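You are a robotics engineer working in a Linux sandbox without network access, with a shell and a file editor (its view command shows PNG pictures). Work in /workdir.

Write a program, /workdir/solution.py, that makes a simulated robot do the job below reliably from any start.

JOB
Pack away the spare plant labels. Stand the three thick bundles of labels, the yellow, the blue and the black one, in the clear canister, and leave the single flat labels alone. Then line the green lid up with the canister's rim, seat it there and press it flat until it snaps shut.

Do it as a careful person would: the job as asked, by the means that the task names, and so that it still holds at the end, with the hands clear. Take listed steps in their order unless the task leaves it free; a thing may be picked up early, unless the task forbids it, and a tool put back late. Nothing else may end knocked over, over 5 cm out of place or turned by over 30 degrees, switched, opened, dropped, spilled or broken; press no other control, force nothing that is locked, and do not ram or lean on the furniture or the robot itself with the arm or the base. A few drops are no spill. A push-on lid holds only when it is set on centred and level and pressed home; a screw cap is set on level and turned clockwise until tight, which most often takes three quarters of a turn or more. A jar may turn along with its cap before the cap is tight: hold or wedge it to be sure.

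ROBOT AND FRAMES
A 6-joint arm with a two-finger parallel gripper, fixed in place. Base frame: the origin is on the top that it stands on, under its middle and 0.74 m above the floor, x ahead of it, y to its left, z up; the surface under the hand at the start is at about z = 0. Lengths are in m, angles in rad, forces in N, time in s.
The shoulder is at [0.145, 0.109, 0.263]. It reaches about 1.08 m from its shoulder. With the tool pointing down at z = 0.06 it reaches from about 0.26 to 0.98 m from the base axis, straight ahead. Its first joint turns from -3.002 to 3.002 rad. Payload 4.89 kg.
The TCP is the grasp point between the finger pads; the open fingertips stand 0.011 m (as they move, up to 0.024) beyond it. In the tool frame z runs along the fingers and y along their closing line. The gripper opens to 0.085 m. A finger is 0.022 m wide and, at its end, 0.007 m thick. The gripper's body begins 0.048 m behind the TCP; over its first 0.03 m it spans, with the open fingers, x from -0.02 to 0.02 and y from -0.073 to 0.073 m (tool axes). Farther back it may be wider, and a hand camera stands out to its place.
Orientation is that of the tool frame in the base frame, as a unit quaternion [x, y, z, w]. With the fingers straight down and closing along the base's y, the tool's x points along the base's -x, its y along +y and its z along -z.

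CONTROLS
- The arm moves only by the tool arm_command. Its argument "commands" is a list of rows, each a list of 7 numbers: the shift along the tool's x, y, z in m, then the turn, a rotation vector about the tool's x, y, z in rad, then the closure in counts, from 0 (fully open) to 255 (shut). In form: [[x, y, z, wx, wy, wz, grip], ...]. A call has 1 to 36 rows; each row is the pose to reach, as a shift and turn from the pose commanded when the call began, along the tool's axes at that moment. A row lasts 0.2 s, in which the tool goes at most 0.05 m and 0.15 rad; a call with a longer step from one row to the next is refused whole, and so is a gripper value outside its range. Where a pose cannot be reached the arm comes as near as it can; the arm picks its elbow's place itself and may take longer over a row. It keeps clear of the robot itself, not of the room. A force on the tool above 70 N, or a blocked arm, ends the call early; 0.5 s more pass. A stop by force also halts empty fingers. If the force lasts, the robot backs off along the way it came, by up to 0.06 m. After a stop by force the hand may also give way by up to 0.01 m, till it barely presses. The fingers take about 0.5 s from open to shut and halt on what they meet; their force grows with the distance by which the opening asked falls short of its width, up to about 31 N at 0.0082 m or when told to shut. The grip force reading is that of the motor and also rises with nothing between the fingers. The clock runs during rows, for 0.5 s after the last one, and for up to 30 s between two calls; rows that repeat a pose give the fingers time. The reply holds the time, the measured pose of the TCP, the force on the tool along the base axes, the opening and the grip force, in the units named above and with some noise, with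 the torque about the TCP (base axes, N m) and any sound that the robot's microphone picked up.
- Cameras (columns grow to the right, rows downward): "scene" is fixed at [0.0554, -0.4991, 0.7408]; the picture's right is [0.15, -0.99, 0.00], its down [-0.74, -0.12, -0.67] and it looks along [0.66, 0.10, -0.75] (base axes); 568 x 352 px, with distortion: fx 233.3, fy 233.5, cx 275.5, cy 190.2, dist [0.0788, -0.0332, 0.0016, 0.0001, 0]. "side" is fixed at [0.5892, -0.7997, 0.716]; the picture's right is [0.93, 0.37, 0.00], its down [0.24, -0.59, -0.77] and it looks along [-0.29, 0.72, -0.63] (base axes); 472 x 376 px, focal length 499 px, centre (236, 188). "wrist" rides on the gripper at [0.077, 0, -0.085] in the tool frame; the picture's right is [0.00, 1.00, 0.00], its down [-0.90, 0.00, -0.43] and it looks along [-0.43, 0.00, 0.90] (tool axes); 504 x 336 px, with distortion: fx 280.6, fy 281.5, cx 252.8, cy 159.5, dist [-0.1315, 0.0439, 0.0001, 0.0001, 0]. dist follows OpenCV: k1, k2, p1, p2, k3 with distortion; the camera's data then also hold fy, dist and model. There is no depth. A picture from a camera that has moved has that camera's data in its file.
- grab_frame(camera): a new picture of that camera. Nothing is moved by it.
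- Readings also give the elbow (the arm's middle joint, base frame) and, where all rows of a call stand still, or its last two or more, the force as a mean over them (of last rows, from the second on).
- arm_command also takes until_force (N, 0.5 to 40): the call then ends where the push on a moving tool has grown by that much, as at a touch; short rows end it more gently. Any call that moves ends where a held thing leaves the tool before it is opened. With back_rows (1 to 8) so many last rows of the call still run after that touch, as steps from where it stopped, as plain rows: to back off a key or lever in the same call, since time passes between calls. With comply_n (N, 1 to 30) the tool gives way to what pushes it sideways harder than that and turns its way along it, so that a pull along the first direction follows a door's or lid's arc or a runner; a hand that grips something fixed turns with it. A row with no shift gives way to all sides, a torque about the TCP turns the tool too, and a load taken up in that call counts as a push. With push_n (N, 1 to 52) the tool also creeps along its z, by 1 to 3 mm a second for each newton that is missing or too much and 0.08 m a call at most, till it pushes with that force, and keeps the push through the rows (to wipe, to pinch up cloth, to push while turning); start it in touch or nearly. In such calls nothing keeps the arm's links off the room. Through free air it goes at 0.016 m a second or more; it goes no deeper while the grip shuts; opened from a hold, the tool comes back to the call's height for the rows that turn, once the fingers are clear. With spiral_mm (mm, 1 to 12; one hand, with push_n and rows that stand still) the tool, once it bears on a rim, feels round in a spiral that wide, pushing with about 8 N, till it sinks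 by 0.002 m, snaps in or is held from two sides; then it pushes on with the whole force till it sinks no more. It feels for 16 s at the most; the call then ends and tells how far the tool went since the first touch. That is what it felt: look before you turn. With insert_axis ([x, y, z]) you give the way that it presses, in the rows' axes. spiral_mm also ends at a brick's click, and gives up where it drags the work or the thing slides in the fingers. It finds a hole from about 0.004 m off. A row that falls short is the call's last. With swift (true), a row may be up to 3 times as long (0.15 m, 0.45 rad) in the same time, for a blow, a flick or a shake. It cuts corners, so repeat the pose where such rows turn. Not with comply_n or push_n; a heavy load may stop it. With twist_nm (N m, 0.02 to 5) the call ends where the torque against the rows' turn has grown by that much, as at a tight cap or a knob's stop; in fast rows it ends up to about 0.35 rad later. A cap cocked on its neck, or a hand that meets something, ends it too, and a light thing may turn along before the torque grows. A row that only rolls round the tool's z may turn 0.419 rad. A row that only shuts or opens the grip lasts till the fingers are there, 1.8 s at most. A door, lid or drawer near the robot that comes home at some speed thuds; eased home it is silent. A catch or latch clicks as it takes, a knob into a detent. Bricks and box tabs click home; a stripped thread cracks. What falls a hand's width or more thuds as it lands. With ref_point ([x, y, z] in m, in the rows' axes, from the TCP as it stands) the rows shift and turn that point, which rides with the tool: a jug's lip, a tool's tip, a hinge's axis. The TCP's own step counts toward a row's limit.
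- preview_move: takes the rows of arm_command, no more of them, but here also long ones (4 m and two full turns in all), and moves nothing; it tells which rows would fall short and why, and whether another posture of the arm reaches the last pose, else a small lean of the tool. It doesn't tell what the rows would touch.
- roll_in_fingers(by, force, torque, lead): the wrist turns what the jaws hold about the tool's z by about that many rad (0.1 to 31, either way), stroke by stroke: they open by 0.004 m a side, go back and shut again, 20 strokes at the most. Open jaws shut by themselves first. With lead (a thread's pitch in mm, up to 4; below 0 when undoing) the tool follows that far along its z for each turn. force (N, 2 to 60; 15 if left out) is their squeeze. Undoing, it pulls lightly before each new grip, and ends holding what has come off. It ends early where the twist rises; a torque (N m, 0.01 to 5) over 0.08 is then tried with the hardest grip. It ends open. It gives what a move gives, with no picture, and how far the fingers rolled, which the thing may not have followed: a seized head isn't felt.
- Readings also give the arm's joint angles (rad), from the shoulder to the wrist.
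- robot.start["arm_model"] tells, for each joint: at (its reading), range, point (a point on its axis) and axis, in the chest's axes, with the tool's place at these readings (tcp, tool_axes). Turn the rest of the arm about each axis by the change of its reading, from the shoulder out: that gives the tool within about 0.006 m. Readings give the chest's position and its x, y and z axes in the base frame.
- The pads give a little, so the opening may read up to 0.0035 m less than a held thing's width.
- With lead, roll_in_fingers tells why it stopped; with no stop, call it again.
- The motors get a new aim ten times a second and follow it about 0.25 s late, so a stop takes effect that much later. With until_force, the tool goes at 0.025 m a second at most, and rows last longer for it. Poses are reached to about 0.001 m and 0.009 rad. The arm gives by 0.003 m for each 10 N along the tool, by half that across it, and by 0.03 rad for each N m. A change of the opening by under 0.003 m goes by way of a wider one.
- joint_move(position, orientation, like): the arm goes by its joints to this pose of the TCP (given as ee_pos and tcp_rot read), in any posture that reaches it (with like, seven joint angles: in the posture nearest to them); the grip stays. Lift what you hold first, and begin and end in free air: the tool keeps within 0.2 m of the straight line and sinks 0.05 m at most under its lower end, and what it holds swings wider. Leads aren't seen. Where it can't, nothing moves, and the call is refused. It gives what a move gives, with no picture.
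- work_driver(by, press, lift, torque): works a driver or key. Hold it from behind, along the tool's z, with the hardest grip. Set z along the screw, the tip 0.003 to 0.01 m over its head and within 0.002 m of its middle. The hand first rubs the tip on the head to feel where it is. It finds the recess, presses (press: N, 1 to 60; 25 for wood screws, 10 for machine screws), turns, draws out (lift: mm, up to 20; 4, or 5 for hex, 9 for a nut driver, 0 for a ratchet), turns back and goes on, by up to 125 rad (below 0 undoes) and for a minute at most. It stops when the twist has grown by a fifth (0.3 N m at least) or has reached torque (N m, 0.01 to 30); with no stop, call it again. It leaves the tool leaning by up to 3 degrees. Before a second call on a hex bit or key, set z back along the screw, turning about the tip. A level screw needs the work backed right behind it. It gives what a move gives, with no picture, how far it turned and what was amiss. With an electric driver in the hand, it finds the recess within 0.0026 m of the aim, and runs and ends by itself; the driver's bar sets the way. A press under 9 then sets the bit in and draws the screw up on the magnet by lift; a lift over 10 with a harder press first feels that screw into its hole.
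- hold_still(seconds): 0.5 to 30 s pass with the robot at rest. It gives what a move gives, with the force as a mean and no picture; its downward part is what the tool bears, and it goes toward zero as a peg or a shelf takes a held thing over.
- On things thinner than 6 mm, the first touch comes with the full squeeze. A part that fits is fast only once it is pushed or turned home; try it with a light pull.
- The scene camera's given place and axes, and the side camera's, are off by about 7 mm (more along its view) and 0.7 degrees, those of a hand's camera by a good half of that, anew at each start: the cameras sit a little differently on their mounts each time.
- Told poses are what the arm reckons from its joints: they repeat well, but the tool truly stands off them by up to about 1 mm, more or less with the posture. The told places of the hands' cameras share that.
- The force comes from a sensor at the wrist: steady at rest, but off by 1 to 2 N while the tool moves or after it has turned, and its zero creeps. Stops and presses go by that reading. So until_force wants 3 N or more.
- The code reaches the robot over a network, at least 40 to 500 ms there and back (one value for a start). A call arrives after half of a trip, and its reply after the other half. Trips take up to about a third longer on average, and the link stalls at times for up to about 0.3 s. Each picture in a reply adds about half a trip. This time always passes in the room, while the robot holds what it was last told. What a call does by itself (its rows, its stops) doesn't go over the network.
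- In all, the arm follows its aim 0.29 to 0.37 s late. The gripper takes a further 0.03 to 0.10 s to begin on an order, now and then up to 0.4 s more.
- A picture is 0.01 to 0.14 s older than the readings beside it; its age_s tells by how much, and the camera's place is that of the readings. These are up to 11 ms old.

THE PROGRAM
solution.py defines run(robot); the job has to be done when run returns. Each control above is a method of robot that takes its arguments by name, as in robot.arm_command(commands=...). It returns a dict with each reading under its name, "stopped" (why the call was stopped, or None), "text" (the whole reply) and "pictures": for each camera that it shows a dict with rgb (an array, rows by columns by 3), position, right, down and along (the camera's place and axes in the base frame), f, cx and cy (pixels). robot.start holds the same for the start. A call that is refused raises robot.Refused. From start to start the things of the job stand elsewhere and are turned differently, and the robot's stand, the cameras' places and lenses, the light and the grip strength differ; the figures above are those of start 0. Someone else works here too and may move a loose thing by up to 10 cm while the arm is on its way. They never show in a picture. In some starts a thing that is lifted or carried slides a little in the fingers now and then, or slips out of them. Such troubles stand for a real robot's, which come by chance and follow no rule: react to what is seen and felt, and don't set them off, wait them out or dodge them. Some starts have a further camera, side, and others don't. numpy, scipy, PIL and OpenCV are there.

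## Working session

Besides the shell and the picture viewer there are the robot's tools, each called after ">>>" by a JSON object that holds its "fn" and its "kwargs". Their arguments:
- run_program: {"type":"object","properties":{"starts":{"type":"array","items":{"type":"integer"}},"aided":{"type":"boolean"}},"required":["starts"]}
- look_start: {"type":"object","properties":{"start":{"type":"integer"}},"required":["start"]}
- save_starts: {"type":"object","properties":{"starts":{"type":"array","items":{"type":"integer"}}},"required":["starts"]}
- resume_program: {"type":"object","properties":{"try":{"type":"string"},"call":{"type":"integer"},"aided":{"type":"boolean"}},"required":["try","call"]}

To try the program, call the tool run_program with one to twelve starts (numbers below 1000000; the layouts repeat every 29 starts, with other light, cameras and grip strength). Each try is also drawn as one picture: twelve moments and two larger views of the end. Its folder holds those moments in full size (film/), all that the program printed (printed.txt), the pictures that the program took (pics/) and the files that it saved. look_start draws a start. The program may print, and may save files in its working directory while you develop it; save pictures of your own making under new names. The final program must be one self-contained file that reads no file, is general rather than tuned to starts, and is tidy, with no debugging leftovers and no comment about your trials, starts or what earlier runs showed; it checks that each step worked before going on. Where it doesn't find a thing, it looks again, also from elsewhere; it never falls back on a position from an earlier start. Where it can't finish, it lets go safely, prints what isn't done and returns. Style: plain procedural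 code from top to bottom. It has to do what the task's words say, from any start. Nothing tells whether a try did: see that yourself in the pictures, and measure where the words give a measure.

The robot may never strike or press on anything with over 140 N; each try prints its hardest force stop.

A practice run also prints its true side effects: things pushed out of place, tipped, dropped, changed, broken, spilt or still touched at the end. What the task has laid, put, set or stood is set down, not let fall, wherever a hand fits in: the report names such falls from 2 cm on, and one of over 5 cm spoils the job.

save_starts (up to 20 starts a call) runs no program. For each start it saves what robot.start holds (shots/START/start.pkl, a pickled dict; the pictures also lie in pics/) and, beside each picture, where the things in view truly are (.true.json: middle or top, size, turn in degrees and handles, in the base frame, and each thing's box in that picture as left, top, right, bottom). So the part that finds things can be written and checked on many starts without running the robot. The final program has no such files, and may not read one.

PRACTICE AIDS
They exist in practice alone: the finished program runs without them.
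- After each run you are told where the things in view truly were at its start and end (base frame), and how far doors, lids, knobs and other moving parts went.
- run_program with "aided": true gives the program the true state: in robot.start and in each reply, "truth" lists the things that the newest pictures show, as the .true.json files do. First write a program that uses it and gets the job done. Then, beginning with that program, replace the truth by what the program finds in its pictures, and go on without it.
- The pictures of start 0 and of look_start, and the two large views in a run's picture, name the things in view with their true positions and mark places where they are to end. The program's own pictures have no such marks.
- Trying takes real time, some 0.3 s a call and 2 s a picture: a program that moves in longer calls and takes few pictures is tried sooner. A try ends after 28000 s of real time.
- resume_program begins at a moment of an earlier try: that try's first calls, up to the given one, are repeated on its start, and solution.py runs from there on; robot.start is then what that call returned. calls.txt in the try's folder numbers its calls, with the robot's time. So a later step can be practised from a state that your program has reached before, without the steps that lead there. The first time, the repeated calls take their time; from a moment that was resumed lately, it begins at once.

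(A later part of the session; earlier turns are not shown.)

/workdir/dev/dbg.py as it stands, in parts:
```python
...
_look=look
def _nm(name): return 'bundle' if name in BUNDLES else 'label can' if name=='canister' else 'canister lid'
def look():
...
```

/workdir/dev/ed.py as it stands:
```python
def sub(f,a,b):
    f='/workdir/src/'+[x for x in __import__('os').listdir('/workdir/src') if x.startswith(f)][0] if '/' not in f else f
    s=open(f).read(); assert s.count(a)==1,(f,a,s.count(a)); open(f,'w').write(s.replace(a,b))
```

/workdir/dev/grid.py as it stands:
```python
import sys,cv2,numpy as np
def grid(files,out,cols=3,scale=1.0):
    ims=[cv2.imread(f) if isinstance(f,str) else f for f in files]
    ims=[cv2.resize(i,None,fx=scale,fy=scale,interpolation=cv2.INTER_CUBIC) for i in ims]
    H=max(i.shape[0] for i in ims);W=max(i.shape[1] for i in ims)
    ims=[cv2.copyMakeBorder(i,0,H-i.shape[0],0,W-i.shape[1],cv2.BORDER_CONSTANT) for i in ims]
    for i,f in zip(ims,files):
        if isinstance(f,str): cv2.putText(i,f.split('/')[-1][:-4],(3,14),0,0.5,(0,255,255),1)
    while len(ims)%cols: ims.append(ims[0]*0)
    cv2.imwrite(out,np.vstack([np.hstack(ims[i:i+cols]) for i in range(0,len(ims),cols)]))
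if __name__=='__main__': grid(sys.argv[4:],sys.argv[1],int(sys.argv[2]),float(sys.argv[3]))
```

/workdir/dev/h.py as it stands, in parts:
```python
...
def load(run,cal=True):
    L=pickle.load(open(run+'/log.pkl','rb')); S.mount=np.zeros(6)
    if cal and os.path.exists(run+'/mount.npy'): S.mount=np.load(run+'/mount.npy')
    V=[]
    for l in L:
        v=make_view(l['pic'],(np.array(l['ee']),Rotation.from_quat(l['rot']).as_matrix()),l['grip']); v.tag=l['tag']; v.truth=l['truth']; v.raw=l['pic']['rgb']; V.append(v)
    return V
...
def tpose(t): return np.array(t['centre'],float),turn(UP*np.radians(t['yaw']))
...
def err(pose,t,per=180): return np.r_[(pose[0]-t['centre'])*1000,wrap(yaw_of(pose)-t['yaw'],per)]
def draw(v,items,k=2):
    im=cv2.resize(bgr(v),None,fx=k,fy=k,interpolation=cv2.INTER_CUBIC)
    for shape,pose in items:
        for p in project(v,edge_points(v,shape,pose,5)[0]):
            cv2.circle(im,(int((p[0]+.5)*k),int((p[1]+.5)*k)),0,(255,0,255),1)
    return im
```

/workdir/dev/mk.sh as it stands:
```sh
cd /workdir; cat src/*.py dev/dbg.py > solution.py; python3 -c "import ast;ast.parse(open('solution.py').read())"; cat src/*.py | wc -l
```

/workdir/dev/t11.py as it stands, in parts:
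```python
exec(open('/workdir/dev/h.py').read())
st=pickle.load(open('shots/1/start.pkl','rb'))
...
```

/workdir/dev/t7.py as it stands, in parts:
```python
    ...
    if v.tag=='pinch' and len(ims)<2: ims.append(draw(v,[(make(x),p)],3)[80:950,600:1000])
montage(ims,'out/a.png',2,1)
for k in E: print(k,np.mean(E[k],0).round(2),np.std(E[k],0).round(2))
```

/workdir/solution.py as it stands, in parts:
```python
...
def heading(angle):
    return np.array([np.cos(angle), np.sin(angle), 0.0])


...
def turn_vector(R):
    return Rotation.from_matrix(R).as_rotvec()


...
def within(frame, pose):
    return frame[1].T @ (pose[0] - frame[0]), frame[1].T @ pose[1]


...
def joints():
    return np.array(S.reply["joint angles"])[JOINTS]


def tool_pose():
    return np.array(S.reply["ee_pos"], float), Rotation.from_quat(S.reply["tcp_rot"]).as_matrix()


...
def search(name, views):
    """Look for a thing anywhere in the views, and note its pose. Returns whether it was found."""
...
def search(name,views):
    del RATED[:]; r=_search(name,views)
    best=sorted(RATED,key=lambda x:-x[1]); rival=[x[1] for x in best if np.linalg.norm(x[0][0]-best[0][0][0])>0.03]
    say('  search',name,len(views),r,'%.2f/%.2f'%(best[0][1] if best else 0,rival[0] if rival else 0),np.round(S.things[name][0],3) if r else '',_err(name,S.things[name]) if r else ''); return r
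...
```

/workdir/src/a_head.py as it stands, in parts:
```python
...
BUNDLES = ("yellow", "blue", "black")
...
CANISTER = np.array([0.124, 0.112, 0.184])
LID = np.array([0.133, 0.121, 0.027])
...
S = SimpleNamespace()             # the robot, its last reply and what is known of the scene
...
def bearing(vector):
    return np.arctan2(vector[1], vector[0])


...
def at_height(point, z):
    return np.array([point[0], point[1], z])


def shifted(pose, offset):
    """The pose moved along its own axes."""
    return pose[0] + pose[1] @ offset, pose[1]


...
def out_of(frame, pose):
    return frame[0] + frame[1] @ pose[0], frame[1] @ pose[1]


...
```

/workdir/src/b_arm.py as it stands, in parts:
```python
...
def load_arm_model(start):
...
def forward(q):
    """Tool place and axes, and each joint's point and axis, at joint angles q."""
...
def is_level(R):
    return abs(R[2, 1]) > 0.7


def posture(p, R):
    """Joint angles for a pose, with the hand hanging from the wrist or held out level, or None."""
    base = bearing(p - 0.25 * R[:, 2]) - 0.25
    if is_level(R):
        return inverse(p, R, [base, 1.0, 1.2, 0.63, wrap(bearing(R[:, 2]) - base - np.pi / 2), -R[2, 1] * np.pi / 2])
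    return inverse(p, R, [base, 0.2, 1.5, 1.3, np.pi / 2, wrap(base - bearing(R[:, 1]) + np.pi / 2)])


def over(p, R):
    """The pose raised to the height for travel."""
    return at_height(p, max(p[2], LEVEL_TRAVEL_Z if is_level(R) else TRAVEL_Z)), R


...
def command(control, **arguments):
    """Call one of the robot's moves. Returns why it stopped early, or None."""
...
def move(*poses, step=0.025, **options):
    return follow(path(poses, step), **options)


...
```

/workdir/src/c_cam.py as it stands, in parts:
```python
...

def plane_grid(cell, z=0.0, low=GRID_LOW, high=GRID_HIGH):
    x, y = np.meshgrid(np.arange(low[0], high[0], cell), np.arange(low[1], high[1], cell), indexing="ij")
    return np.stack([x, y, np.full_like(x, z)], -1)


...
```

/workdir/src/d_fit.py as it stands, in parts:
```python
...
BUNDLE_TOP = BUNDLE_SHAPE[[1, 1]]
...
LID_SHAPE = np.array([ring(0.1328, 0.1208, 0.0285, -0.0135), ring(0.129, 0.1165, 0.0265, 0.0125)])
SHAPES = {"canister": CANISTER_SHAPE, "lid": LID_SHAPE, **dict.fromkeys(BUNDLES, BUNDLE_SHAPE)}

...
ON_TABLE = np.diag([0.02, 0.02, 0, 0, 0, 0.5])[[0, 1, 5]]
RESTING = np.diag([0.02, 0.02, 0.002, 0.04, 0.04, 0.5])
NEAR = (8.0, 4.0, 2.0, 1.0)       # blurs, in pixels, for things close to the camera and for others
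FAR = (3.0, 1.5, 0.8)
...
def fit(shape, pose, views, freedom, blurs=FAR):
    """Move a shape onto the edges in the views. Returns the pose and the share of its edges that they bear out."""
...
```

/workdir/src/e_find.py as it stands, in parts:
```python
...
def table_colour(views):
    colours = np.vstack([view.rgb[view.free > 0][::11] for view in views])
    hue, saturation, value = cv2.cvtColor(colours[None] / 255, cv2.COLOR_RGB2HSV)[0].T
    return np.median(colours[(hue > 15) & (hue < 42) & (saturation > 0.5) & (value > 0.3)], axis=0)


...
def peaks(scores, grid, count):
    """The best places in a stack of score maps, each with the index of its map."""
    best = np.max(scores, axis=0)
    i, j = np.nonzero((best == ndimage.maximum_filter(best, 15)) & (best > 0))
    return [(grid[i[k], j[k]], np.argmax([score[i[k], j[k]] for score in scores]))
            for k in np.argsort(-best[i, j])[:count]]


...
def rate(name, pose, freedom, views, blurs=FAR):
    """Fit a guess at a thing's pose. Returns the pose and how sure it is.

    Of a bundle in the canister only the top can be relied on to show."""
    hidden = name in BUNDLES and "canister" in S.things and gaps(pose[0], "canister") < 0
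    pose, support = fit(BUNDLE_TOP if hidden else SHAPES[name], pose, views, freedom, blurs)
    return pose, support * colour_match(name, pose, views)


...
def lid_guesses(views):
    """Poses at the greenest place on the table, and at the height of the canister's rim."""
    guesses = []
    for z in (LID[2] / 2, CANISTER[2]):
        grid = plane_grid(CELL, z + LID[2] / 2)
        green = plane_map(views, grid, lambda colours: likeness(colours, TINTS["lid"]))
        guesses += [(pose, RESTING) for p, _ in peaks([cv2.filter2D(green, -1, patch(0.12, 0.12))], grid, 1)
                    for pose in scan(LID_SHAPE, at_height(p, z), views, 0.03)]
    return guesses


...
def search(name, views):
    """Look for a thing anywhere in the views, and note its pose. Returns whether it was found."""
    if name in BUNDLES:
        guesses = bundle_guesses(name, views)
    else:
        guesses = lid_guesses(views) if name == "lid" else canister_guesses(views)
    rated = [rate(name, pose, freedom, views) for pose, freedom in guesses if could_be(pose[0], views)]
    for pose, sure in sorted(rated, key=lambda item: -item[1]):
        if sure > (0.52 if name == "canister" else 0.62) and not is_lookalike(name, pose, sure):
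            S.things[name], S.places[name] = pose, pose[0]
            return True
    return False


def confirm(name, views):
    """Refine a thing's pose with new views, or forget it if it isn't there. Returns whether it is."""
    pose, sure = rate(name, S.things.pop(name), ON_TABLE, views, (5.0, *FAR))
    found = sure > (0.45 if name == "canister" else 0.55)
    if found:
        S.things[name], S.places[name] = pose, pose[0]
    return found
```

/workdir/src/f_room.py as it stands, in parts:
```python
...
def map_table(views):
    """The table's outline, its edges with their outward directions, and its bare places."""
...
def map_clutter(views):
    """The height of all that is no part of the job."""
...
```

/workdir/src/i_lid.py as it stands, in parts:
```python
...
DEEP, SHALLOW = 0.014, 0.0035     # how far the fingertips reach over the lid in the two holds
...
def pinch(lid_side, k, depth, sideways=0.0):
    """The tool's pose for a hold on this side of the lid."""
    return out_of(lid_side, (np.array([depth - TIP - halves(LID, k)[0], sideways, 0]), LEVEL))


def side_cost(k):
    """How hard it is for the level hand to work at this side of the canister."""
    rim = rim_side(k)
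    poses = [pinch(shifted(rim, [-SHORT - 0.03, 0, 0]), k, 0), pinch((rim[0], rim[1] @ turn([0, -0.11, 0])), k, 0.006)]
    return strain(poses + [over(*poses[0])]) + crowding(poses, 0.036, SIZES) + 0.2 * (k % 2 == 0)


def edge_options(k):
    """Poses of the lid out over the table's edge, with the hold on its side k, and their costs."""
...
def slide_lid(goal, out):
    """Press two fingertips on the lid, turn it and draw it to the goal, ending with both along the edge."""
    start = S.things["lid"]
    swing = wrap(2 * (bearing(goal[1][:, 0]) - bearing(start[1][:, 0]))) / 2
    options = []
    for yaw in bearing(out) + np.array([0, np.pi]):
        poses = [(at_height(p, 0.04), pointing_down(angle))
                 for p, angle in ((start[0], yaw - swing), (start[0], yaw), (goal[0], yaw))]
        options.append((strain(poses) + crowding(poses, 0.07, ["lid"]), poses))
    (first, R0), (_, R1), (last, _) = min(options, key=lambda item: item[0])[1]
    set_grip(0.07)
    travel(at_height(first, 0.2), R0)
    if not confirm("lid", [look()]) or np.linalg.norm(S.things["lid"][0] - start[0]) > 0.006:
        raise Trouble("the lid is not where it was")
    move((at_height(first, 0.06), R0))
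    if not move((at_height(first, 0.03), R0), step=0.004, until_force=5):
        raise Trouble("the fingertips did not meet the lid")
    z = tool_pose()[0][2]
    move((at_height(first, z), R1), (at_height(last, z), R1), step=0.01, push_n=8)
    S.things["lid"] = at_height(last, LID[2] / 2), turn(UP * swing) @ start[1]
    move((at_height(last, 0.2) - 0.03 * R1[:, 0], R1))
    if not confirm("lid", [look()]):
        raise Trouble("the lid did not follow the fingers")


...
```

View /workdir/runs/036_start1/film.png

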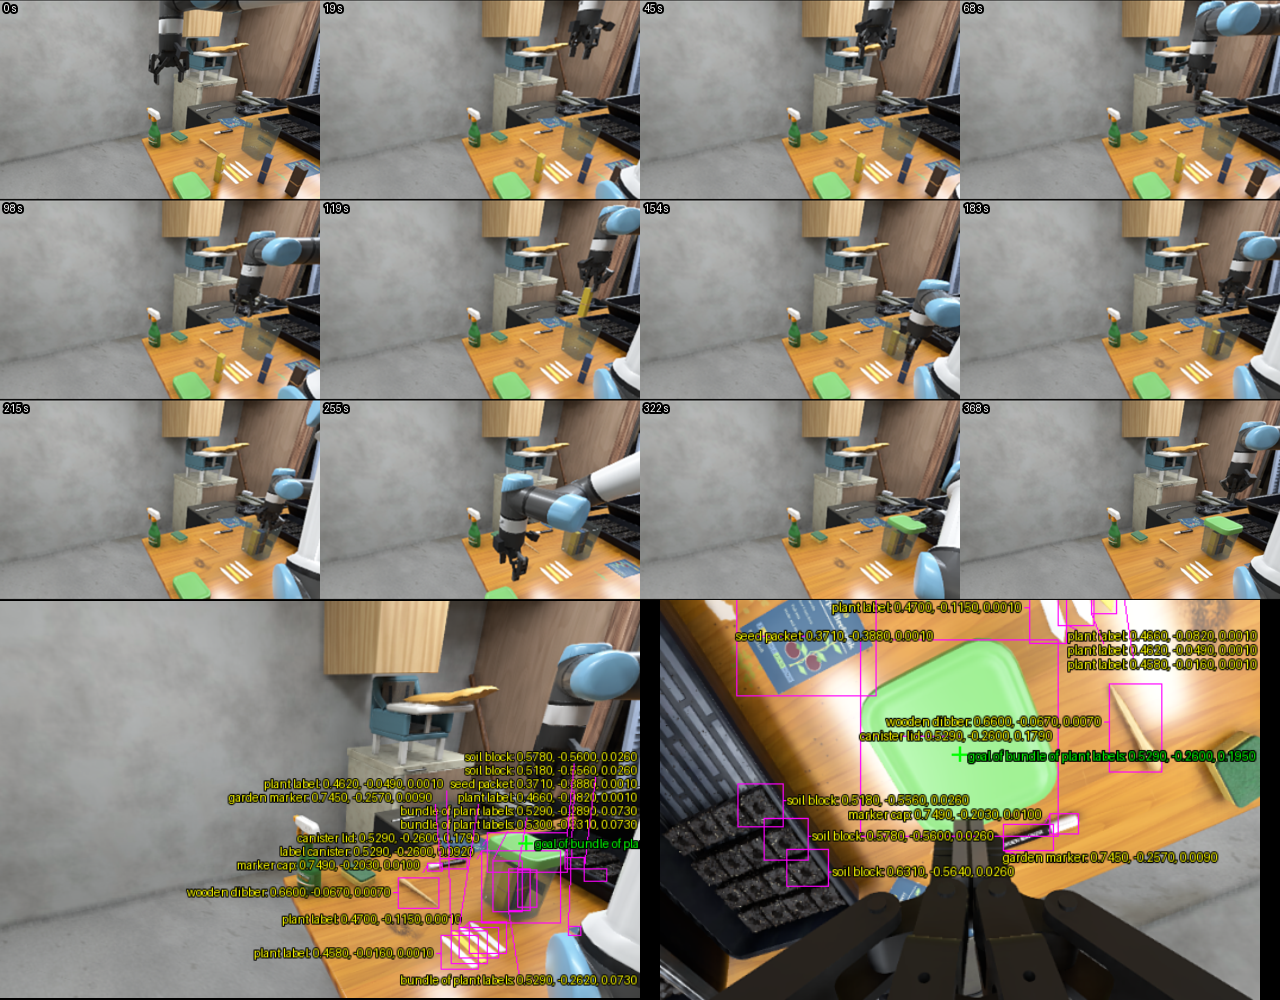

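```bash
cd /workdir; cat > dev/ov.py <<'E'
# usage: ov.py run "[(idx,name,'next'|'now'|'true'),...]" cols scale
exec(open('/workdir/dev/h.py').read())
run=sys.argv[1]; L=pickle.load(open(run+'/log.pkl','rb')); V=load(run,False); ims=[]
for i,name,which in eval(sys.argv[2]):
    S.mount=L[i]['mount']
    if which=='true':
        nm='bundle' if name in BUNDLES else 'label can' if name=='canister' else 'canister lid'
        items=[(SHAPES[name],tpose(t)) for t in L[i]['truth'] if nm in t['name']]
    elif which=='hold': items=[(SHAPES[name],out_of(V[i].tool,L[min(i+1,len(L)-1)]['hold']))]
    else:
        th=L[min(i+(which=='next'),len(L)-1)]['things']; items=[(SHAPES[name],th[name])] if name in th else []
    im=draw(V[i],items); cv2.putText(im,'%d %s %s'%(i,name,which),(3,24),0,0.8,(0,255,255),2); ims.append(im)
montage(ims,'out/a.png',int(sys.argv[3]),float(sys.argv[4]))
E
python3 dev/ov.py runs/036_start1 "[(29,'lid','true'),(32,'lid','true'),(36,'lid','true'),(37,'lid','true')]" 2 0.65
```

```text
(no output)
```

View /workdir/out/a.png

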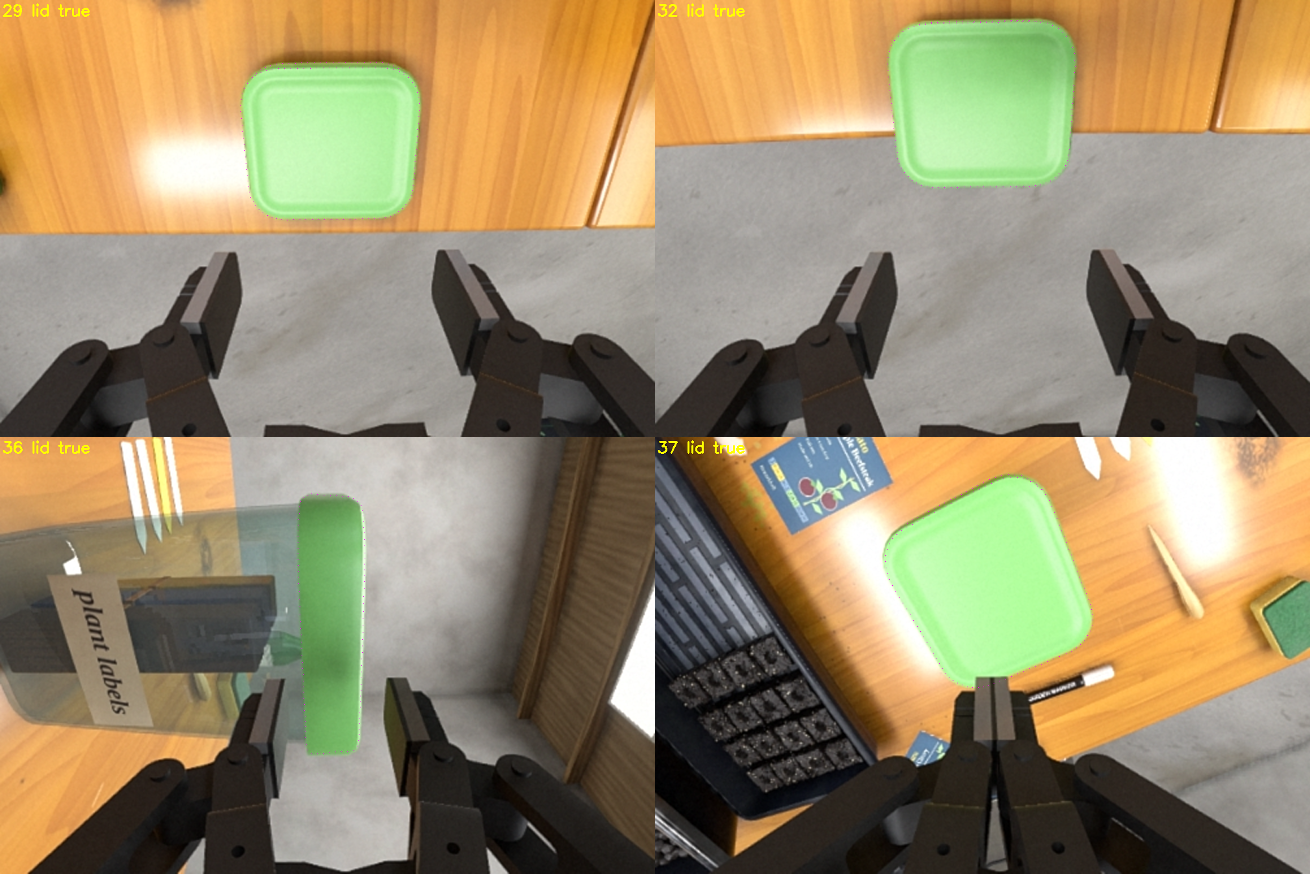

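```bash
cd /workdir; cat > dev/t12.py <<'E'
exec(open('/workdir/dev/h.py').read())
def chroma(view):
    return SimpleNamespace(**{**vars(view),'rgb':150*(view.rgb+10)/(view.rgb.mean(-1,keepdims=True)+10)})
for run in sys.argv[1:]:
    L=pickle.load(open(run+'/log.pkl','rb')); V=load(run,False)
    for i,(l,v) in enumerate(zip(L,V)):
        T=[t for t in l['truth'] if 'canister lid' in t['name']]
        if not T or i<14: continue
        S.mount=L[-1]['mount']; t=T[0]; out=[]
        lev=is_level(v.tool[1])
        fr=np.diag([0.004, 0.004, 0.003, 0.05, 0.05, 0.03]) if lev else ON_TABLE
        for vv in (v,chroma(v)):
            for d in (-0.003,0.003):
                p,R=tpose(t); p=p+[d,d,0]; 
                if p[2]<0.02: p[2]=0.0135
                pose,s=fit(LID_SHAPE,(p,R),[vv],fr,NEAR if lev else (5,*FAR)); out.append('%s %.2f'%(np.round(err(pose,t),1),s))
        print(i,l['tag'][:8],' | '.join(out))
E
python3 dev/t12.py runs/036_start1
```

```text
Traceback (most recent call last):
  File "/workdir/dev/t12.py", line 16, in <module>
    pose,s=fit(LID_SHAPE,(p,R),[vv],fr,NEAR if lev else (5,*FAR)); out.append('%s %.2f'%(np.round(err(pose,t),1),s))
                                                                                                  ~~~^^^^^^^^
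  File "<string>", line 23, in err
TypeError: wrap() takes 1 positional argument but 2 were given
```

```bash
cd /workdir; sed -i 's/wrap(yaw_of(pose)-t\[.yaw.\],per)/(yaw_of(pose)-t["yaw"]+per\/2)%per-per\/2/' dev/h.py; python3 dev/t12.py runs/036_start1
```

```text
14 look_dow [-0.2 -8.  -0.5  0.6] 0.71 | [-0.2 -8.  -0.5  0.7] 0.71 | [ 0.8 -4.5 -0.5 -4.9] 0.60 | [ 0.9 -4.5 -0.5 -4.9] 0.60
15 look_dow [-0.8 -1.4 -0.5  0.1] 0.84 | [-0.8 -1.4 -0.5  0.1] 0.84 | [-0.8 -1.2 -0.5  0.1] 0.69 | [-0.8 -1.2 -0.5  0.1] 0.69
16 look_dow [-0.7 -2.5 -0.5  0.6] 0.74 | [-0.7 -2.5 -0.5  0.6] 0.74 | [-0.6 -1.8 -0.5 -0.2] 0.63 | [-0.6 -1.8 -0.5 -0.3] 0.63
17 pick_bun [-0.7 -1.2 -0.5  0. ] 0.83 | [-0.7 -1.2 -0.5  0. ] 0.83 | [-0.9 -1.  -0.5  0. ] 0.68 | [-0.9 -1.  -0.5  0. ] 0.68
18 pick_bun [-0.6 -1.4 -0.5  0.3] 0.81 | [-0.6 -1.4 -0.5  0.3] 0.81 | [-0.6 -1.2 -0.5  0.1] 0.68 | [-0.6 -1.2 -0.5  0.1] 0.68
21 pick_bun [-1.3 -2.  -0.5 -0.2] 0.80 | [-1.3 -2.  -0.5 -0.2] 0.80 | [-1.5 -1.2 -0.5 -0. ] 0.63 | [-1.5 -1.2 -0.5 -0. ] 0.63
22 pick_bun [-4.3 -4.9 -0.5 -7.1] 0.51 | [-3.9 -4.9 -0.5 -6.9] 0.53 | [-1.3 -2.  -0.5 -0. ] 0.62 | [-1.4 -2.  -0.5 -0.1] 0.62
26 pick_bun [-3.  -3.  -0.5  0. ] 0.00 | [ 3.   3.  -0.5  0. ] 0.00 | [-3.  -3.  -0.5  0. ] 0.00 | [ 3.   3.  -0.5  0. ] 0.00
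29 slide_li [-0.4 -4.  -0.5 -0.1] 0.68 | [-0.4 -3.9 -0.5 -0.2] 0.69 | [-0.8 -0.6 -0.5 -0.1] 0.72 | [-0.8 -0.6 -0.5 -0.1] 0.72
30 slide_li [-0.1 -4.6 -0.5 -0.2] 0.67 | [-0.  -4.6 -0.5 -0.2] 0.67 | [-0.3 -1.  -0.5 -0.2] 0.66 | [-0.3 -1.  -0.5 -0.2] 0.66
31 slide_li [-0.3 -4.5 -0.5 -0.1] 0.69 | [-0.3 -4.5 -0.5 -0.1] 0.69 | [-0.6 -1.  -0.5 -0.1] 0.65 | [-0.6 -1.  -0.5 -0.1] 0.64
32 slide_li [-0.6 -1.3 -0.5  0.1] 0.70 | [-0.6 -1.3 -0.5  0.1] 0.70 | [-0.7 -1.4 -0.5  0. ] 0.68 | [-0.7 -1.4 -0.5  0. ] 0.68
33 fetch_li [-0.6  2.8  0.5  0.6] 0.88 | [ 0.2  3.6 -1.2  0.1] 0.87 | [-2.4  0.6 -0.2  0. ] 0.64 | [ 1.5  5.7 -0.2  0.2] 0.70
34 lay_lid [ 0.8  0.6  0.  -1. ] 0.75 | [ 2.2  1.7  1.7 -2.5] 0.82 | [ 2.7  1.9  1.3 -3. ] 0.67 | [ 3.   2.1  1.4 -2.7] 0.66
35 lay_lid [ 0.5  0.1 -0.7  0.7] 0.72 | [ 2.8  2.8  0.9 -1.1] 0.81 | [ 2.4  2.4  0.5 -1.8] 0.67 | [ 2.9  2.9  0.8 -1.4] 0.67
36 seat_lid [ 0.3 -0.8 -0.8  0.6] 0.72 | [ 1.9  1.3 -0.5 -0.7] 0.78 | [ 1.7  1.  -0.2 -0.9] 0.65 | [ 2.4  1.8  0.4 -0.6] 0.67
37 press_li [-0.4 -0.6  0.  -0.4] 0.82 | [-0.4 -0.6  0.  -0.4] 0.82 | [-1.1 -0.2  0.  -0.7] 0.62 | [-1.1 -0.2  0.  -0.7] 0.61
```

```bash
cd /workdir; python3 - <<'E'
exec(open('dev/ed.py').read())
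sub('c_','''def plane_grid(''','''def without_shade(view):
    """The view with every pixel equally bright, so that only edges between colours are left."""
    return SimpleNamespace(**{**vars(view), "rgb": 150 * (view.rgb + 10) / (view.rgb.mean(-1, keepdims=True) + 10)})


def plane_grid(''')
sub('e_','''    pose, support = fit(BUNDLE_TOP if hidden else SHAPES[name], pose, views, freedom, blurs)
''','''    edges = list(map(without_shade, views)) if name == "lid" else views
    pose, support = fit(BUNDLE_TOP if hidden else SHAPES[name], pose, edges, freedom, blurs)
''')
sub('e_','''    for z in (LID[2] / 2, CANISTER[2]):''','''    for z, freedom in ((LID[2] / 2, ON_TABLE), (CANISTER[2], RESTING)):''')
sub('e_','''guesses += [(pose, RESTING) for p, _ in peaks([cv2.filter2D(green''','''guesses += [(pose, freedom) for p, _ in peaks([cv2.filter2D(green''')
sub('e_','''(0.52 if name == "canister" else 0.62)''','''(0.62 if name in BUNDLES else 0.52)''')
sub('e_','''(0.45 if name == "canister" else 0.55)''','''(0.55 if name in BUNDLES else 0.42)''')
sub('i_','''    move((at_height(last, 0.2) - 0.03 * R1[:, 0], R1))
''','''    command(S.robot.arm_command, commands=[[0, 0, -0.015 * row, 0, 0, 0, S.grip] for row in range(1, 6)])
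    move((at_height(last, 0.2) - 0.03 * R1[:, 0], R1))
''')
E
sh dev/mk.sh
```

```text
1265
```

>>> {"fn": "run_program", "kwargs": {"starts": [0,2,3,4], "aided": true}}

```text
start 0: the program ran to its end; ended at 731 s after 398 calls; force stops 0; side effects: none; picture: runs/037_start0/film.png
truly, at the start (base frame, m): bundle of plant labels middle [0.588, -0.18, 0.069], turned -57.0 degrees; label canister middle [0.363, -0.44, 0.092], turned 174.0 degrees; bundle of plant labels middle [0.224, -0.248, 0.069], turned 169.0 degrees; bundle of plant labels middle [0.479, -0.091, 0.069], turned 156.0 degrees
truly, at the end (base frame, m): bundle of plant labels middle [0.366, -0.41, 0.073], turned -97.0 degrees; label canister middle [0.363, -0.44, 0.092], turned 174.0 degrees; bundle of plant labels middle [0.361, -0.466, 0.073], turned 84.0 degrees; bundle of plant labels middle [0.365, -0.439, 0.073], turned 84.0 degrees; canister lid middle [0.633, 0.008, 0.014], turned 170.0 degrees
a move was refused: it found no way there; nothing moved; trying again
a move was refused: it found no way there; nothing moved; trying again
a move was refused: it found no way there; nothing moved; trying again
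a move was refused: it found no way there; nothing moved; trying again
a move was refused: it found no way there; nothing moved; trying again
a move was refused: it found no way there; nothing moved; trying again
a move was refused: it found no way there; nothing moved; trying again
a move was refused: it found no way there; nothing moved; trying again
a move was refused: it found no way there; nothing moved; trying again
a move was refused: it found no way there; nothing moved; trying again
a move was refused: it found no way there; nothing moved; trying again
a move was refused: it found no way there; nothing moved; trying again
a move was refused: it found no way there; nothing moved; trying again
a move was refused: it found no way there; nothing moved; trying again
a move was refused: it found no way there; nothing moved; trying again
a move was refused: it found no way there; nothing moved; trying again
Traceback (most recent call last):
  File "solution.py", line 1314, in run
    try: _run(robot)
         ~~~~^^^^^^^
  File "solution.py", line 1265, in run
    persist(close)
    ~~~~~~~^^^^^^^
  File "solution.py", line 1254, in persist
    raise Trouble("too many tries")
<run_path>.Trouble: too many tries

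start 2: the program ran to its end; ended at 372 s after 185 calls; force stops 0; side effects: none; picture: runs/037_start2/film.png
truly, at the start (base frame, m): bundle of plant labels middle [0.745, -0.167, 0.069], turned 47.0 degrees; label canister middle [0.327, -0.54, 0.092], turned -19.0 degrees; bundle of plant labels middle [0.15, -0.304, 0.069], turned -167.0 degrees; bundle of plant labels middle [0.325, -0.202, 0.069], turned -175.0 degrees; plant label middle [0.357, -0.308, 0.001], turned 133.0 degrees; plant label middle [0.378, -0.281, 0.001], turned 140.0 degrees; plant label middle [0.398, -0.255, 0.001], turned 133.0 degrees; plant label middle [0.419, -0.229, 0.001], turned 138.0 degrees; wooden dibber middle [0.525, -0.408, 0.007], turned -141.0 degrees
truly, at the end (base frame, m): bundle of plant labels middle [0.336, -0.517, 0.073], turned -109.0 degrees; label canister middle [0.327, -0.546, 0.092], turned -20.0 degrees; bundle of plant labels middle [0.316, -0.574, 0.073], turned -110.0 degrees; bundle of plant labels middle [0.326, -0.546, 0.073], turned 69.0 degrees; canister lid middle [0.327, -0.546, 0.179], turned 159.0 degrees; garden marker middle [0.452, -0.602, 0.009], turned 131.0 degrees; marker cap middle [0.493, -0.567, 0.01], turned 131.0 degrees; seed packet middle [0.405, -0.75, 0.02], turned 140.0 degrees; soil block middle [0.119, -0.698, 0.026], turned 130.0 degrees; soil block middle [0.154, -0.739, 0.026], turned 132.0 degrees; soil block middle [0.079, -0.653, 0.026], turned 131.0 degrees; wooden dibber middle [0.525, -0.408, 0.007], turned -141.0 degrees; soil block middle [0.189, -0.78, 0.026], turned 131.0 degrees; plant label middle [0.357, -0.308, 0.001], turned 133.0 degrees; seed packet middle [0.346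, -0.793, 0.003], turned 79.0 degrees; seed packet middle [0.389, -0.799, 0.005], turned 141.0 degrees
truly, parts that move: plant mister trigger turns from 0 (shut) to 20 (open) degrees: -0 at the start, -0 to -0 on the way, -0 at the end; soil blocker plunger slides from 0 (shut) to 53 (open) mm: -0 at the start, -0 to -0 on the way, -0 at the end

start 3: the program ran to its end; ended at 600 s after 397 calls; force stops 0; side effects: none; picture: runs/037_start3/film.png
truly, at the start (base frame, m): bundle of plant labels middle [0.644, -0.342, 0.069], turned -36.0 degrees; label canister middle [0.408, -0.472, 0.092], turned -46.0 degrees; bundle of plant labels middle [0.274, -0.338, 0.069], turned 59.0 degrees; bundle of plant labels middle [0.537, -0.24, 0.069], turned 16.0 degrees; canister lid middle [0.594, -0.042, 0.014], turned 135.0 degrees
truly, at the end (base frame, m): bundle of plant labels middle [0.428, -0.45, 0.073], turned -136.0 degrees; label canister middle [0.408, -0.472, 0.092], turned -46.0 degrees; bundle of plant labels middle [0.389, -0.49, 0.073], turned 44.0 degrees; bundle of plant labels middle [0.41, -0.47, 0.073], turned -136.0 degrees; canister lid middle [0.633, 0.007, 0.014], turned 170.0 degrees
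truly, parts that move: plant mister trigger turns from 0 (shut) to 20 (open) degrees: -0 at the start, -0 to -0 on the way, -0 at the end
a move was refused: it found no way there; nothing moved; trying again
a move was refused: it found no way there; nothing moved; trying again
a move was refused: it found no way there; nothing moved; trying again
a move was refused: it found no way there; nothing moved; trying again
a move was refused: it found no way there; nothing moved; trying again
a move was refused: it found no way there; nothing moved; trying again
a move was refused: it found no way there; nothing moved; trying again
a move was refused: it found no way there; nothing moved; trying again
a move was refused: it found no way there; nothing moved; trying again
a move was refused: it found no way there; nothing moved; trying again
a move was refused: it found no way there; nothing moved; trying again
a move was refused: it found no way there; nothing moved; trying again
a move was refused: it found no way there; nothing moved; trying again
a move was refused: it found no way there; nothing moved; trying again
a move was refused: it found no way there; nothing moved; trying again
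a move was refused: it found no way there; nothing moved; trying again
Traceback (most recent call last):
  File "solution.py", line 1314, in run
    try: _run(robot)
         ~~~~^^^^^^^
  File "solution.py", line 1265, in run
    persist(close)
    ~~~~~~~^^^^^^^
  File "solution.py", line 1254, in persist
    raise Trouble("too many tries")
<run_path>.Trouble: too many tries

start 4: the program ran to its end; ended at 734 s after 426 calls; force stops 0; side effects: none; picture: runs/037_start4/film.png
truly, at the start (base frame, m): bundle of plant labels middle [0.61, 0.147, 0.069], turned -65.0 degrees; label canister middle [0.506, -0.122, 0.092], turned 167.0 degrees; bundle of plant labels middle [0.303, -0.222, 0.069], turned -160.0 degrees; bundle of plant labels middle [0.451, 0.223, 0.069], turned -172.0 degrees; canister lid middle [0.45, 0.34, 0.014], turned 180.0 degrees; plant mister trigger middle [0.829, 0.385, 0.18], turned to -0.0 degrees (shut 0.0, open 20.0)
truly, at the end (base frame, m): bundle of plant labels middle [0.512, -0.093, 0.073], turned -102.0 degrees; label canister middle [0.506, -0.122, 0.092], turned 167.0 degrees; bundle of plant labels middle [0.501, -0.15, 0.073], turned 78.0 degrees; bundle of plant labels middle [0.507, -0.121, 0.073], turned 77.0 degrees; canister lid middle [0.507, 0.405, 0.014], turned -149.0 degrees; plant mister trigger middle [0.829, 0.385, 0.18], turned to -0.0 degrees (shut 0.0, open 20.0)
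truly, parts that move: plant mister trigger turns from 0 (shut) to 20 (open) degrees: -0 at the start, -0 to -0 on the way, -0 at the end; soil blocker plunger slides from 0 (shut) to 53 (open) mm: -0 at the start, -0 to -0 on the way, -0 at the end
the lid does not stay at the table's edge; trying again
a move was refused: it found no way there; nothing moved; trying again
a move was refused: it found no way there; nothing moved; trying again
a move was refused: it found no way there; nothing moved; trying again
a move was refused: it found no way there; nothing moved; trying again
a move was refused: it found no way there; nothing moved; trying again
a move was refused: it found no way there; nothing moved; trying again
a move was refused: it found no way there; nothing moved; trying again
a move was refused: it found no way there; nothing moved; trying again
a move was refused: it found no way there; nothing moved; trying again
a move was refused: it found no way there; nothing moved; trying again
a move was refused: it found no way there; nothing moved; trying again
a move was refused: it found no way there; nothing moved; trying again
a move was refused: it found no way there; nothing moved; trying again
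a move was refused: it found no way there; nothing moved; trying again
a move was refused: it found no way there; nothing moved; trying again
Traceback (most recent call last):
  File "solution.py", line 1314, in run
    try: _run(robot)
         ~~~~^^^^^^^
  File "solution.py", line 1265, in run
    persist(close)
    ~~~~~~~^^^^^^^
  File "solution.py", line 1254, in persist
    raise Trouble("too many tries")
<run_path>.Trouble: too many tries
```

```bash
cd /workdir; for s in 0 4; do grep -n -A14 -m1 "fetch_lid" runs/037_start$s/trace.txt; done; cat > dev/t13.py <<'E'
exec(open('/workdir/dev/h.py').read())
load_arm_model(pickle.load(open('shots/1/start.pkl','rb')))
for s in (0,3,4):
    L=pickle.load(open('runs/037_start%d/log.pkl'%s,'rb'))
    for l in L[29:34]: print(s,l['tag'],np.round(l['ee'],3),np.round(l['q'],2))
E
python3 dev/t13.py; sed -n 135,160p runs/037_start0/calls.txt | tr '\n' ';'
```

```text
33:28 249s fetch_lid 3
34-28 249s slide_lid
35-29 262s   confirm lid 0.64 e[-1  0 -1] y0.1 t0/0 
36-30 277s   confirm lid 0.71 e[ 0  1 -1] y-0.3 t0/0 
37-30 284s   TROUBLE a move was refused: it found no way there; nothing moved
38-30 286s fetch_lid 3
39-30 286s slide_lid
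40-31 295s   confirm lid 0.63 e[ 0  1 -1] y0.0 t0/0 
41-32 307s   confirm lid 0.70 e[ 0  1 -1] y0.2 t0/0 
42-32 314s   TROUBLE a move was refused: it found no way there; nothing moved
43-32 316s fetch_lid 3
44-32 316s slide_lid
45-33 325s   confirm lid 0.63 e[-1  0 -1] y0.6 t0/0 
46-34 336s   confirm lid 0.70 e[ 0  1 -1] y0.0 t0/0 
47-34 344s   TROUBLE a move was refused: it found no way there; nothing moved
33:28 239s fetch_lid 3
34-28 239s slide_lid
35-29 252s   confirm lid 0.66 e[-1 -1 -1] y-0.0 t0/0 
36-30 266s   confirm lid 0.69 e[ 0 -1 -1] y-0.4 t0/0 
37-30 266s slide_lid
38-31 276s   confirm lid 0.62 e[ 0 -1 -1] y-0.8 t0/0 
39-32 287s   confirm lid 0.68 e[-1 -1 -1] y-0.2 t0/0 
40-32 287s slide_lid
41-33 296s   confirm lid 0.62 e[-1 -1 -1] y-0.6 t0/0 
42-34 307s   confirm lid 0.68 e[ 0 -1 -1] y-0.2 t0/0 
43-34 307s   TROUBLE the lid does not stay at the table's edge
44-34 312s fetch_lid 3
45-34 312s slide_lid
46-35 319s   confirm lid 0.61 e[-1 -1 -1] y-0.5 t0/0 
47-36 330s   confirm lid 0.70 e[-1 -1 -1] y0.2 t0/0 
0 slide_lid [ 0.592 -0.042  0.2  ] [-0.33  0.24  0.    1.96  2.2   1.57 -0.5 ]
0 slide_lid [0.66  0.024 0.2  ] [-0.18  0.38  0.    1.77  2.15  1.57 -0.97]
0 slide_lid [0.638 0.003 0.199] [-0.23  0.34  0.    1.84  2.18  1.57 -0.96]
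0 slide_lid [0.66  0.025 0.2  ] [-0.18  0.38  0.    1.78  2.16  1.57 -0.96]
0 slide_lid [0.638 0.003 0.2  ] [-0.23  0.33  0.    1.84  2.18  1.57 -0.96]
3 slide_lid [ 0.594 -0.042  0.2  ] [-0.33  0.25  0.    1.96  2.21  1.56 -0.51]
3 slide_lid [0.66  0.024 0.201] [-0.18  0.38  0.    1.78  2.16  1.57 -0.97]
3 slide_lid [0.639 0.002 0.201] [-0.23  0.34  0.    1.84  2.18  1.57 -0.97]
3 slide_lid [0.66  0.024 0.201] [-0.19  0.38  0.    1.77  2.15  1.57 -0.97]
3 slide_lid [0.639 0.002 0.2  ] [-0.23  0.34  0.    1.84  2.18  1.57 -0.98]
4 slide_lid [0.45  0.338 0.2  ] [ 0.45  0.2   0.    2.02  2.22  1.57 -0.51]
4 slide_lid [0.509 0.434 0.2  ] [ 0.56  0.43  0.    1.7   2.12  1.58 -1.02]
4 slide_lid [0.509 0.402 0.2  ] [ 0.5   0.39  0.    1.76  2.15  1.57 -0.99]
4 slide_lid [0.51  0.433 0.199] [ 0.55  0.43  0.    1.7   2.13  1.57 -1.02]
4 slide_lid [0.51  0.402 0.2  ] [ 0.51  0.39  0.    1.76  2.15  1.57 -0.99]
135 273.1 s arm_command;136 275.6 s arm_command;137 276.8 s arm_command;138 277.1 s grab_frame;139 279.2 s arm_command;140 282.0 s arm_command;141 284.1 s joint_move;142 285.8 s arm_command;143 288.9 s arm_command;144 291.0 s joint_move;145 293.8 s arm_command;146 294.9 s arm_command;147 295.2 s grab_frame;148 297.7 s arm_command;149 300.0 s arm_command;150 301.6 s arm_command;151 303.5 s arm_command;152 305.5 s arm_command;153 306.6 s arm_command;154 306.9 s grab_frame;155 309.1 s arm_command;156 311.8 s arm_command;157 313.9 s joint_move;158 315.6 s arm_command;159 318.7 s arm_command;160 320.9 s joint_move;
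```

```bash
cd /workdir; cat >> dev/h.py <<'E'
load_arm_model(pickle.load(open('/workdir/shots/1/start.pkl','rb')))
def stock(run,at=None):
    L=pickle.load(open(run+'/log.pkl','rb')); V=load(run,False)
    S.mount=L[17]['mount']; S.things=dict(L[17]['things']); S.places={}; S.first_places={}; S.held=None
    S.wood=table_colour(V[:14]); map_table(V[:17]); map_clutter(V[:17]); S.first_views=V[:17]
    if at is not None:
        S.things=dict(L[at]['things']); S.reply={'ee_pos':L[at]['ee'],'tcp_rot':L[at]['rot'],'joint angles':L[at]['q']}
    return L,V
E
cat > dev/t13.py <<'E'
exec(open('/workdir/dev/h.py').read())
for s in (0,4,2):
    L,V=stock('runs/037_start%d'%s,29)
    print(s,[round(side_cost(k),2) for k in range(4)]); k=min(range(4),key=side_cost)
    o=sorted([o for o in edge_options(k)],key=lambda o:o[0])
    c,side,sw,out=o[0]; print(c,side[0],np.degrees(bearing(side[1][:,0])),sw,out)
    hold=shifted(pinch(side,k,DEEP,sw),[0,0,-0.04]); goal=posture(*over(*hold)); start=posture(*over(np.array(L[30]['ee']),Rotation.from_quat(L[30]['rot']).as_matrix()))
    legs = int(np.abs(goal - start)[:5].max() / 0.9) + 1
    for leg in range(legs+1):
        q = start + (goal - start) * leg / legs; p,R=forward(q)[:2]; print('  ',np.round(q,2),np.round(p,3),np.round(R[:,2],2),is_level(R))
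E
python3 dev/t13.py
```

```text
0 [np.float64(inf), np.float64(inf), np.float64(inf), np.float64(0.0)]
1.1244523817571082 [0.63881822 0.00324065 0.0135    ] -100.0 0.0021248619419879083 [ 0.70710678  0.70710678 -0.        ]
   [-0.18  0.23  1.48  1.71  1.57 -0.97] [0.66  0.024 0.38 ] [-0. -0. -1.] False
   [ 0.06  0.57  1.18  0.97  2.11 -1.27] [0.598 0.044 0.33 ] [-0.57 -0.55 -0.6 ] False
   [ 0.31  0.91  0.89  0.24  2.65 -1.57] [0.66 0.11 0.33] [-0.17 -0.98 -0.  ] True
4 [np.float64(inf), np.float64(0.23), np.float64(inf), np.float64(0.0)]
1.6271620701372402 [0.50988986 0.404      0.0135    ] -55.0 0.0021248619419879083 [ 0.  1. -0.]
   [ 0.55  0.29  1.4   1.69  1.58 -1.02] [0.509 0.434 0.38 ] [ 0.   -0.01 -1.  ] False
   [ 0.8   0.61  1.13  0.96  2.14 -1.3 ] [0.447 0.401 0.329] [-0.03 -0.8  -0.59] False
   [ 1.04  0.93  0.86  0.22  2.71 -1.57] [0.449 0.494 0.33 ] [ 0.57 -0.82 -0.  ] True
2 [np.float64(inf), np.float64(0.0), np.float64(inf), np.float64(inf)]
1.2171911117322052 [0.56114611 0.00891276 0.0135    ] -119.99999999999999 0.0 [ 0.70710678  0.70710678 -0.        ]
   [-0.2   0.04  1.7   1.74  1.57 -0.99] [0.582 0.03  0.38 ] [ 0.  0. -1.] False
   [ 0.02  0.5   1.25  0.97  1.97 -1.28] [0.562 0.053 0.336] [-0.64 -0.4  -0.65] False
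   [ 0.25  0.96  0.8   0.2   2.37 -1.57] [0.615 0.103 0.33 ] [-0.5  -0.87 -0.  ] True
```

```bash
cd /workdir; cat > dev/x1.py <<'E'


def run(robot):
    import re
    S.robot, S.reply, S.grip, S.held = robot, robot.start, 0, None
    load_arm_model(robot.start)
    def level_q(r,z,q5,side):
        q=np.array([0.3,1.0,1.2,0.63,q5,side*np.pi/2])
        def f(x):
            q[1:3]=x; q[3]=x.sum()-np.pi/2; p,R,pts,ax=forward(q); w=p-0.25*R[:,2]
            return [pts[4][:2]@heading(0.3)[:2]-r,p[2]-z]
        f(least_squares(f,q[1:3].copy()).x); return q
    for side in (-1,1):
      for sg in (1,-1):
        q=level_q(0.6,0.45,sg*1.57,side); p,R=forward(q)[:2]
        try: S.reply=robot.joint_move(position=p.tolist(),orientation=Rotation.from_matrix(R).as_quat().tolist(),like=np.insert(q,2,0).tolist())
        except robot.Refused as e: print('refused',side,sg,e); continue
        here=tool_pose(); print('side',side,'sign',sg,np.round(joints(),2))
        for r in (0.35,0.5,0.65,0.8):
            out=[]
            for z in (0.015,0.18,0.27,0.33):
                q5s=sg*np.radians(np.arange(90,170,5)); rows=[]
                for q5 in q5s:
                    a,Q=within(here,forward(level_q(r,z,q5,side))[:2]); rows.append([*map(float,a),*map(float,turn_vector(Q)),0])
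                t=robot.preview_move(commands=rows)['text']; m=re.search(r'would fall short: row ([\d, ]+) \(row \d+: (.{24})',t)
                out.append('ok' if not m else '%d-%d %s'%(85+5*int(m.group(1).split(',')[0]),85+5*int(m.group(1).split(',')[-1]),m.group(2)[-9:]))
            print(' r',r,out)
E
cat src/*.py dev/x1.py > solution.py
```

```text
(no output)
```

>>> {"fn": "run_program", "kwargs": {"starts": [0], "aided": true}}

```text
start 0: the program ran to its end; ended at 39 s after 68 calls; force stops 0; side effects: none; picture: runs/038_start0/film.png
truly, at the start (base frame, m): bundle of plant labels middle [0.588, -0.18, 0.069], turned -57.0 degrees; label canister middle [0.363, -0.44, 0.092], turned 174.0 degrees; bundle of plant labels middle [0.224, -0.248, 0.069], turned 169.0 degrees; bundle of plant labels middle [0.479, -0.091, 0.069], turned 156.0 degrees
truly, at the end (base frame, m): bundle of plant labels middle [0.588, -0.18, 0.069], turned -57.0 degrees; label canister middle [0.363, -0.44, 0.092], turned 174.0 degrees; bundle of plant labels middle [0.224, -0.248, 0.069], turned 169.0 degrees; bundle of plant labels middle [0.479, -0.091, 0.069], turned 156.0 degrees
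side -1 sign 1 [ 0.3   0.4   1.44  0.27  1.57 -1.57]
 r 0.35 ['90-165 eet the r', '90-165 eet the r', '90-165 eet the r', '90-165 eet the r']
 r 0.5 ['160-165 eet the r', '160-165 eet the r', '160-165 eet the r', '155-165 eet the r']
 r 0.65 ['160-165 eet the r', '155-165 eet the r', '155-165 eet the r', '150-165 eet the r']
 r 0.8 ['155-165 eet the r', '145-165 eet the r', '140-165 eet the r', '135-165 eet the r']
side -1 sign -1 [ 0.3   0.4   1.44  0.28 -1.57 -1.58]
 r 0.35 ['155-165 eet the r', '155-165 eet the r', '155-165 eet the r', '155-165 eet the r']
 r 0.5 ['155-165 eet the r', '155-165 eet the r', '155-165 eet the r', '155-165 eet the r']
 r 0.65 ['155-165 eet the r', '155-165 eet the r', '155-165 eet the r', '155-165 eet the r']
 r 0.8 ['155-165 eet the r', '155-165 eet the r', '155-165 eet the r', '155-165 eet the r']
side 1 sign 1 [0.3  0.4  1.44 0.27 1.57 1.57]
 r 0.35 ['90-165 eet the r', '90-165 eet the r', '90-165 eet the r', '90-165 eet the r']
 r 0.5 ['160-165 eet the r', '160-165 eet the r', '160-165 eet the r', '155-165 eet the r']
 r 0.65 ['160-165 eet the r', '155-165 eet the r', '155-165 eet the r', '150-165 eet the r']
 r 0.8 ['155-165 eet the r', '145-165 eet the r', '140-165 eet the r', '135-165 eet the r']
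side 1 sign -1 [ 0.3   0.4   1.44  0.27 -1.57  1.57]
 r 0.35 ['155-165 eet the r', '155-165 eet the r', '155-165 eet the r', '155-165 eet the r']
 r 0.5 ['155-165 eet the r', '155-165 eet the r', '155-165 eet the r', '155-165 eet the r']
 r 0.65 ['155-165 eet the r', '155-165 eet the r', '155-165 eet the r', '155-165 eet the r']
 r 0.8 ['155-165 eet the r', '155-165 eet the r', '155-165 eet the r', '155-165 eet the r']
```

```bash
cd /workdir; cat > dev/t14.py <<'E'
exec(open('/workdir/dev/h.py').read())
def level_q(r,z,q5,side):
    q=np.array([0.3,1.0,1.2,0.63,q5,side*np.pi/2])
    def f(x):
        q[1:3]=x; q[3]=x.sum()-np.pi/2; p,R,pts,ax=forward(q)
        return [pts[4][:2]@heading(0.3)[:2]-r,p[2]-z]
    f(least_squares(f,q[1:3].copy()).x); return q
for r,lim in ((0.5,(160,160,160,155)),(0.65,(160,155,155,150)),(0.8,(155,145,140,135))):
    print([(np.round(level_q(r,z,2,-1)[1:4],2),l) for z,l in zip((0.015,0.18,0.27,0.33),lim)])
print(np.round(forward(level_q(0.6,0.18,-1.57,-1))[2],3),np.round(forward(level_q(0.6,0.18,-1.57,-1))[0],3))
E
python3 dev/t14.py
```

```text
[(array([0.99, 1.93, 1.34]), 160), (array([0.6 , 2.  , 1.02]), 160), (array([0.41, 1.96, 0.8 ]), 160), (array([0.31, 1.91, 0.65]), 155)]
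[(array([1.12, 1.45, 1.01]), 160), (array([0.82, 1.52, 0.77]), 155), (array([0.69, 1.49, 0.6 ]), 155), (array([0.61, 1.44, 0.48]), 150)]
[(array([1.4 , 0.77, 0.6 ]), 155), (array([1.14, 0.86, 0.43]), 145), (array([1.04, 0.81, 0.28]), 140), (array([0.99, 0.74, 0.17]), 135)]
[[0.06  0.    0.263]
 [0.019 0.132 0.263]
 [0.332 0.092 0.577]
 [0.576 0.167 0.28 ]
 [0.539 0.289 0.28 ]
 [0.634 0.318 0.18 ]] [0.77 0.36 0.18]
```

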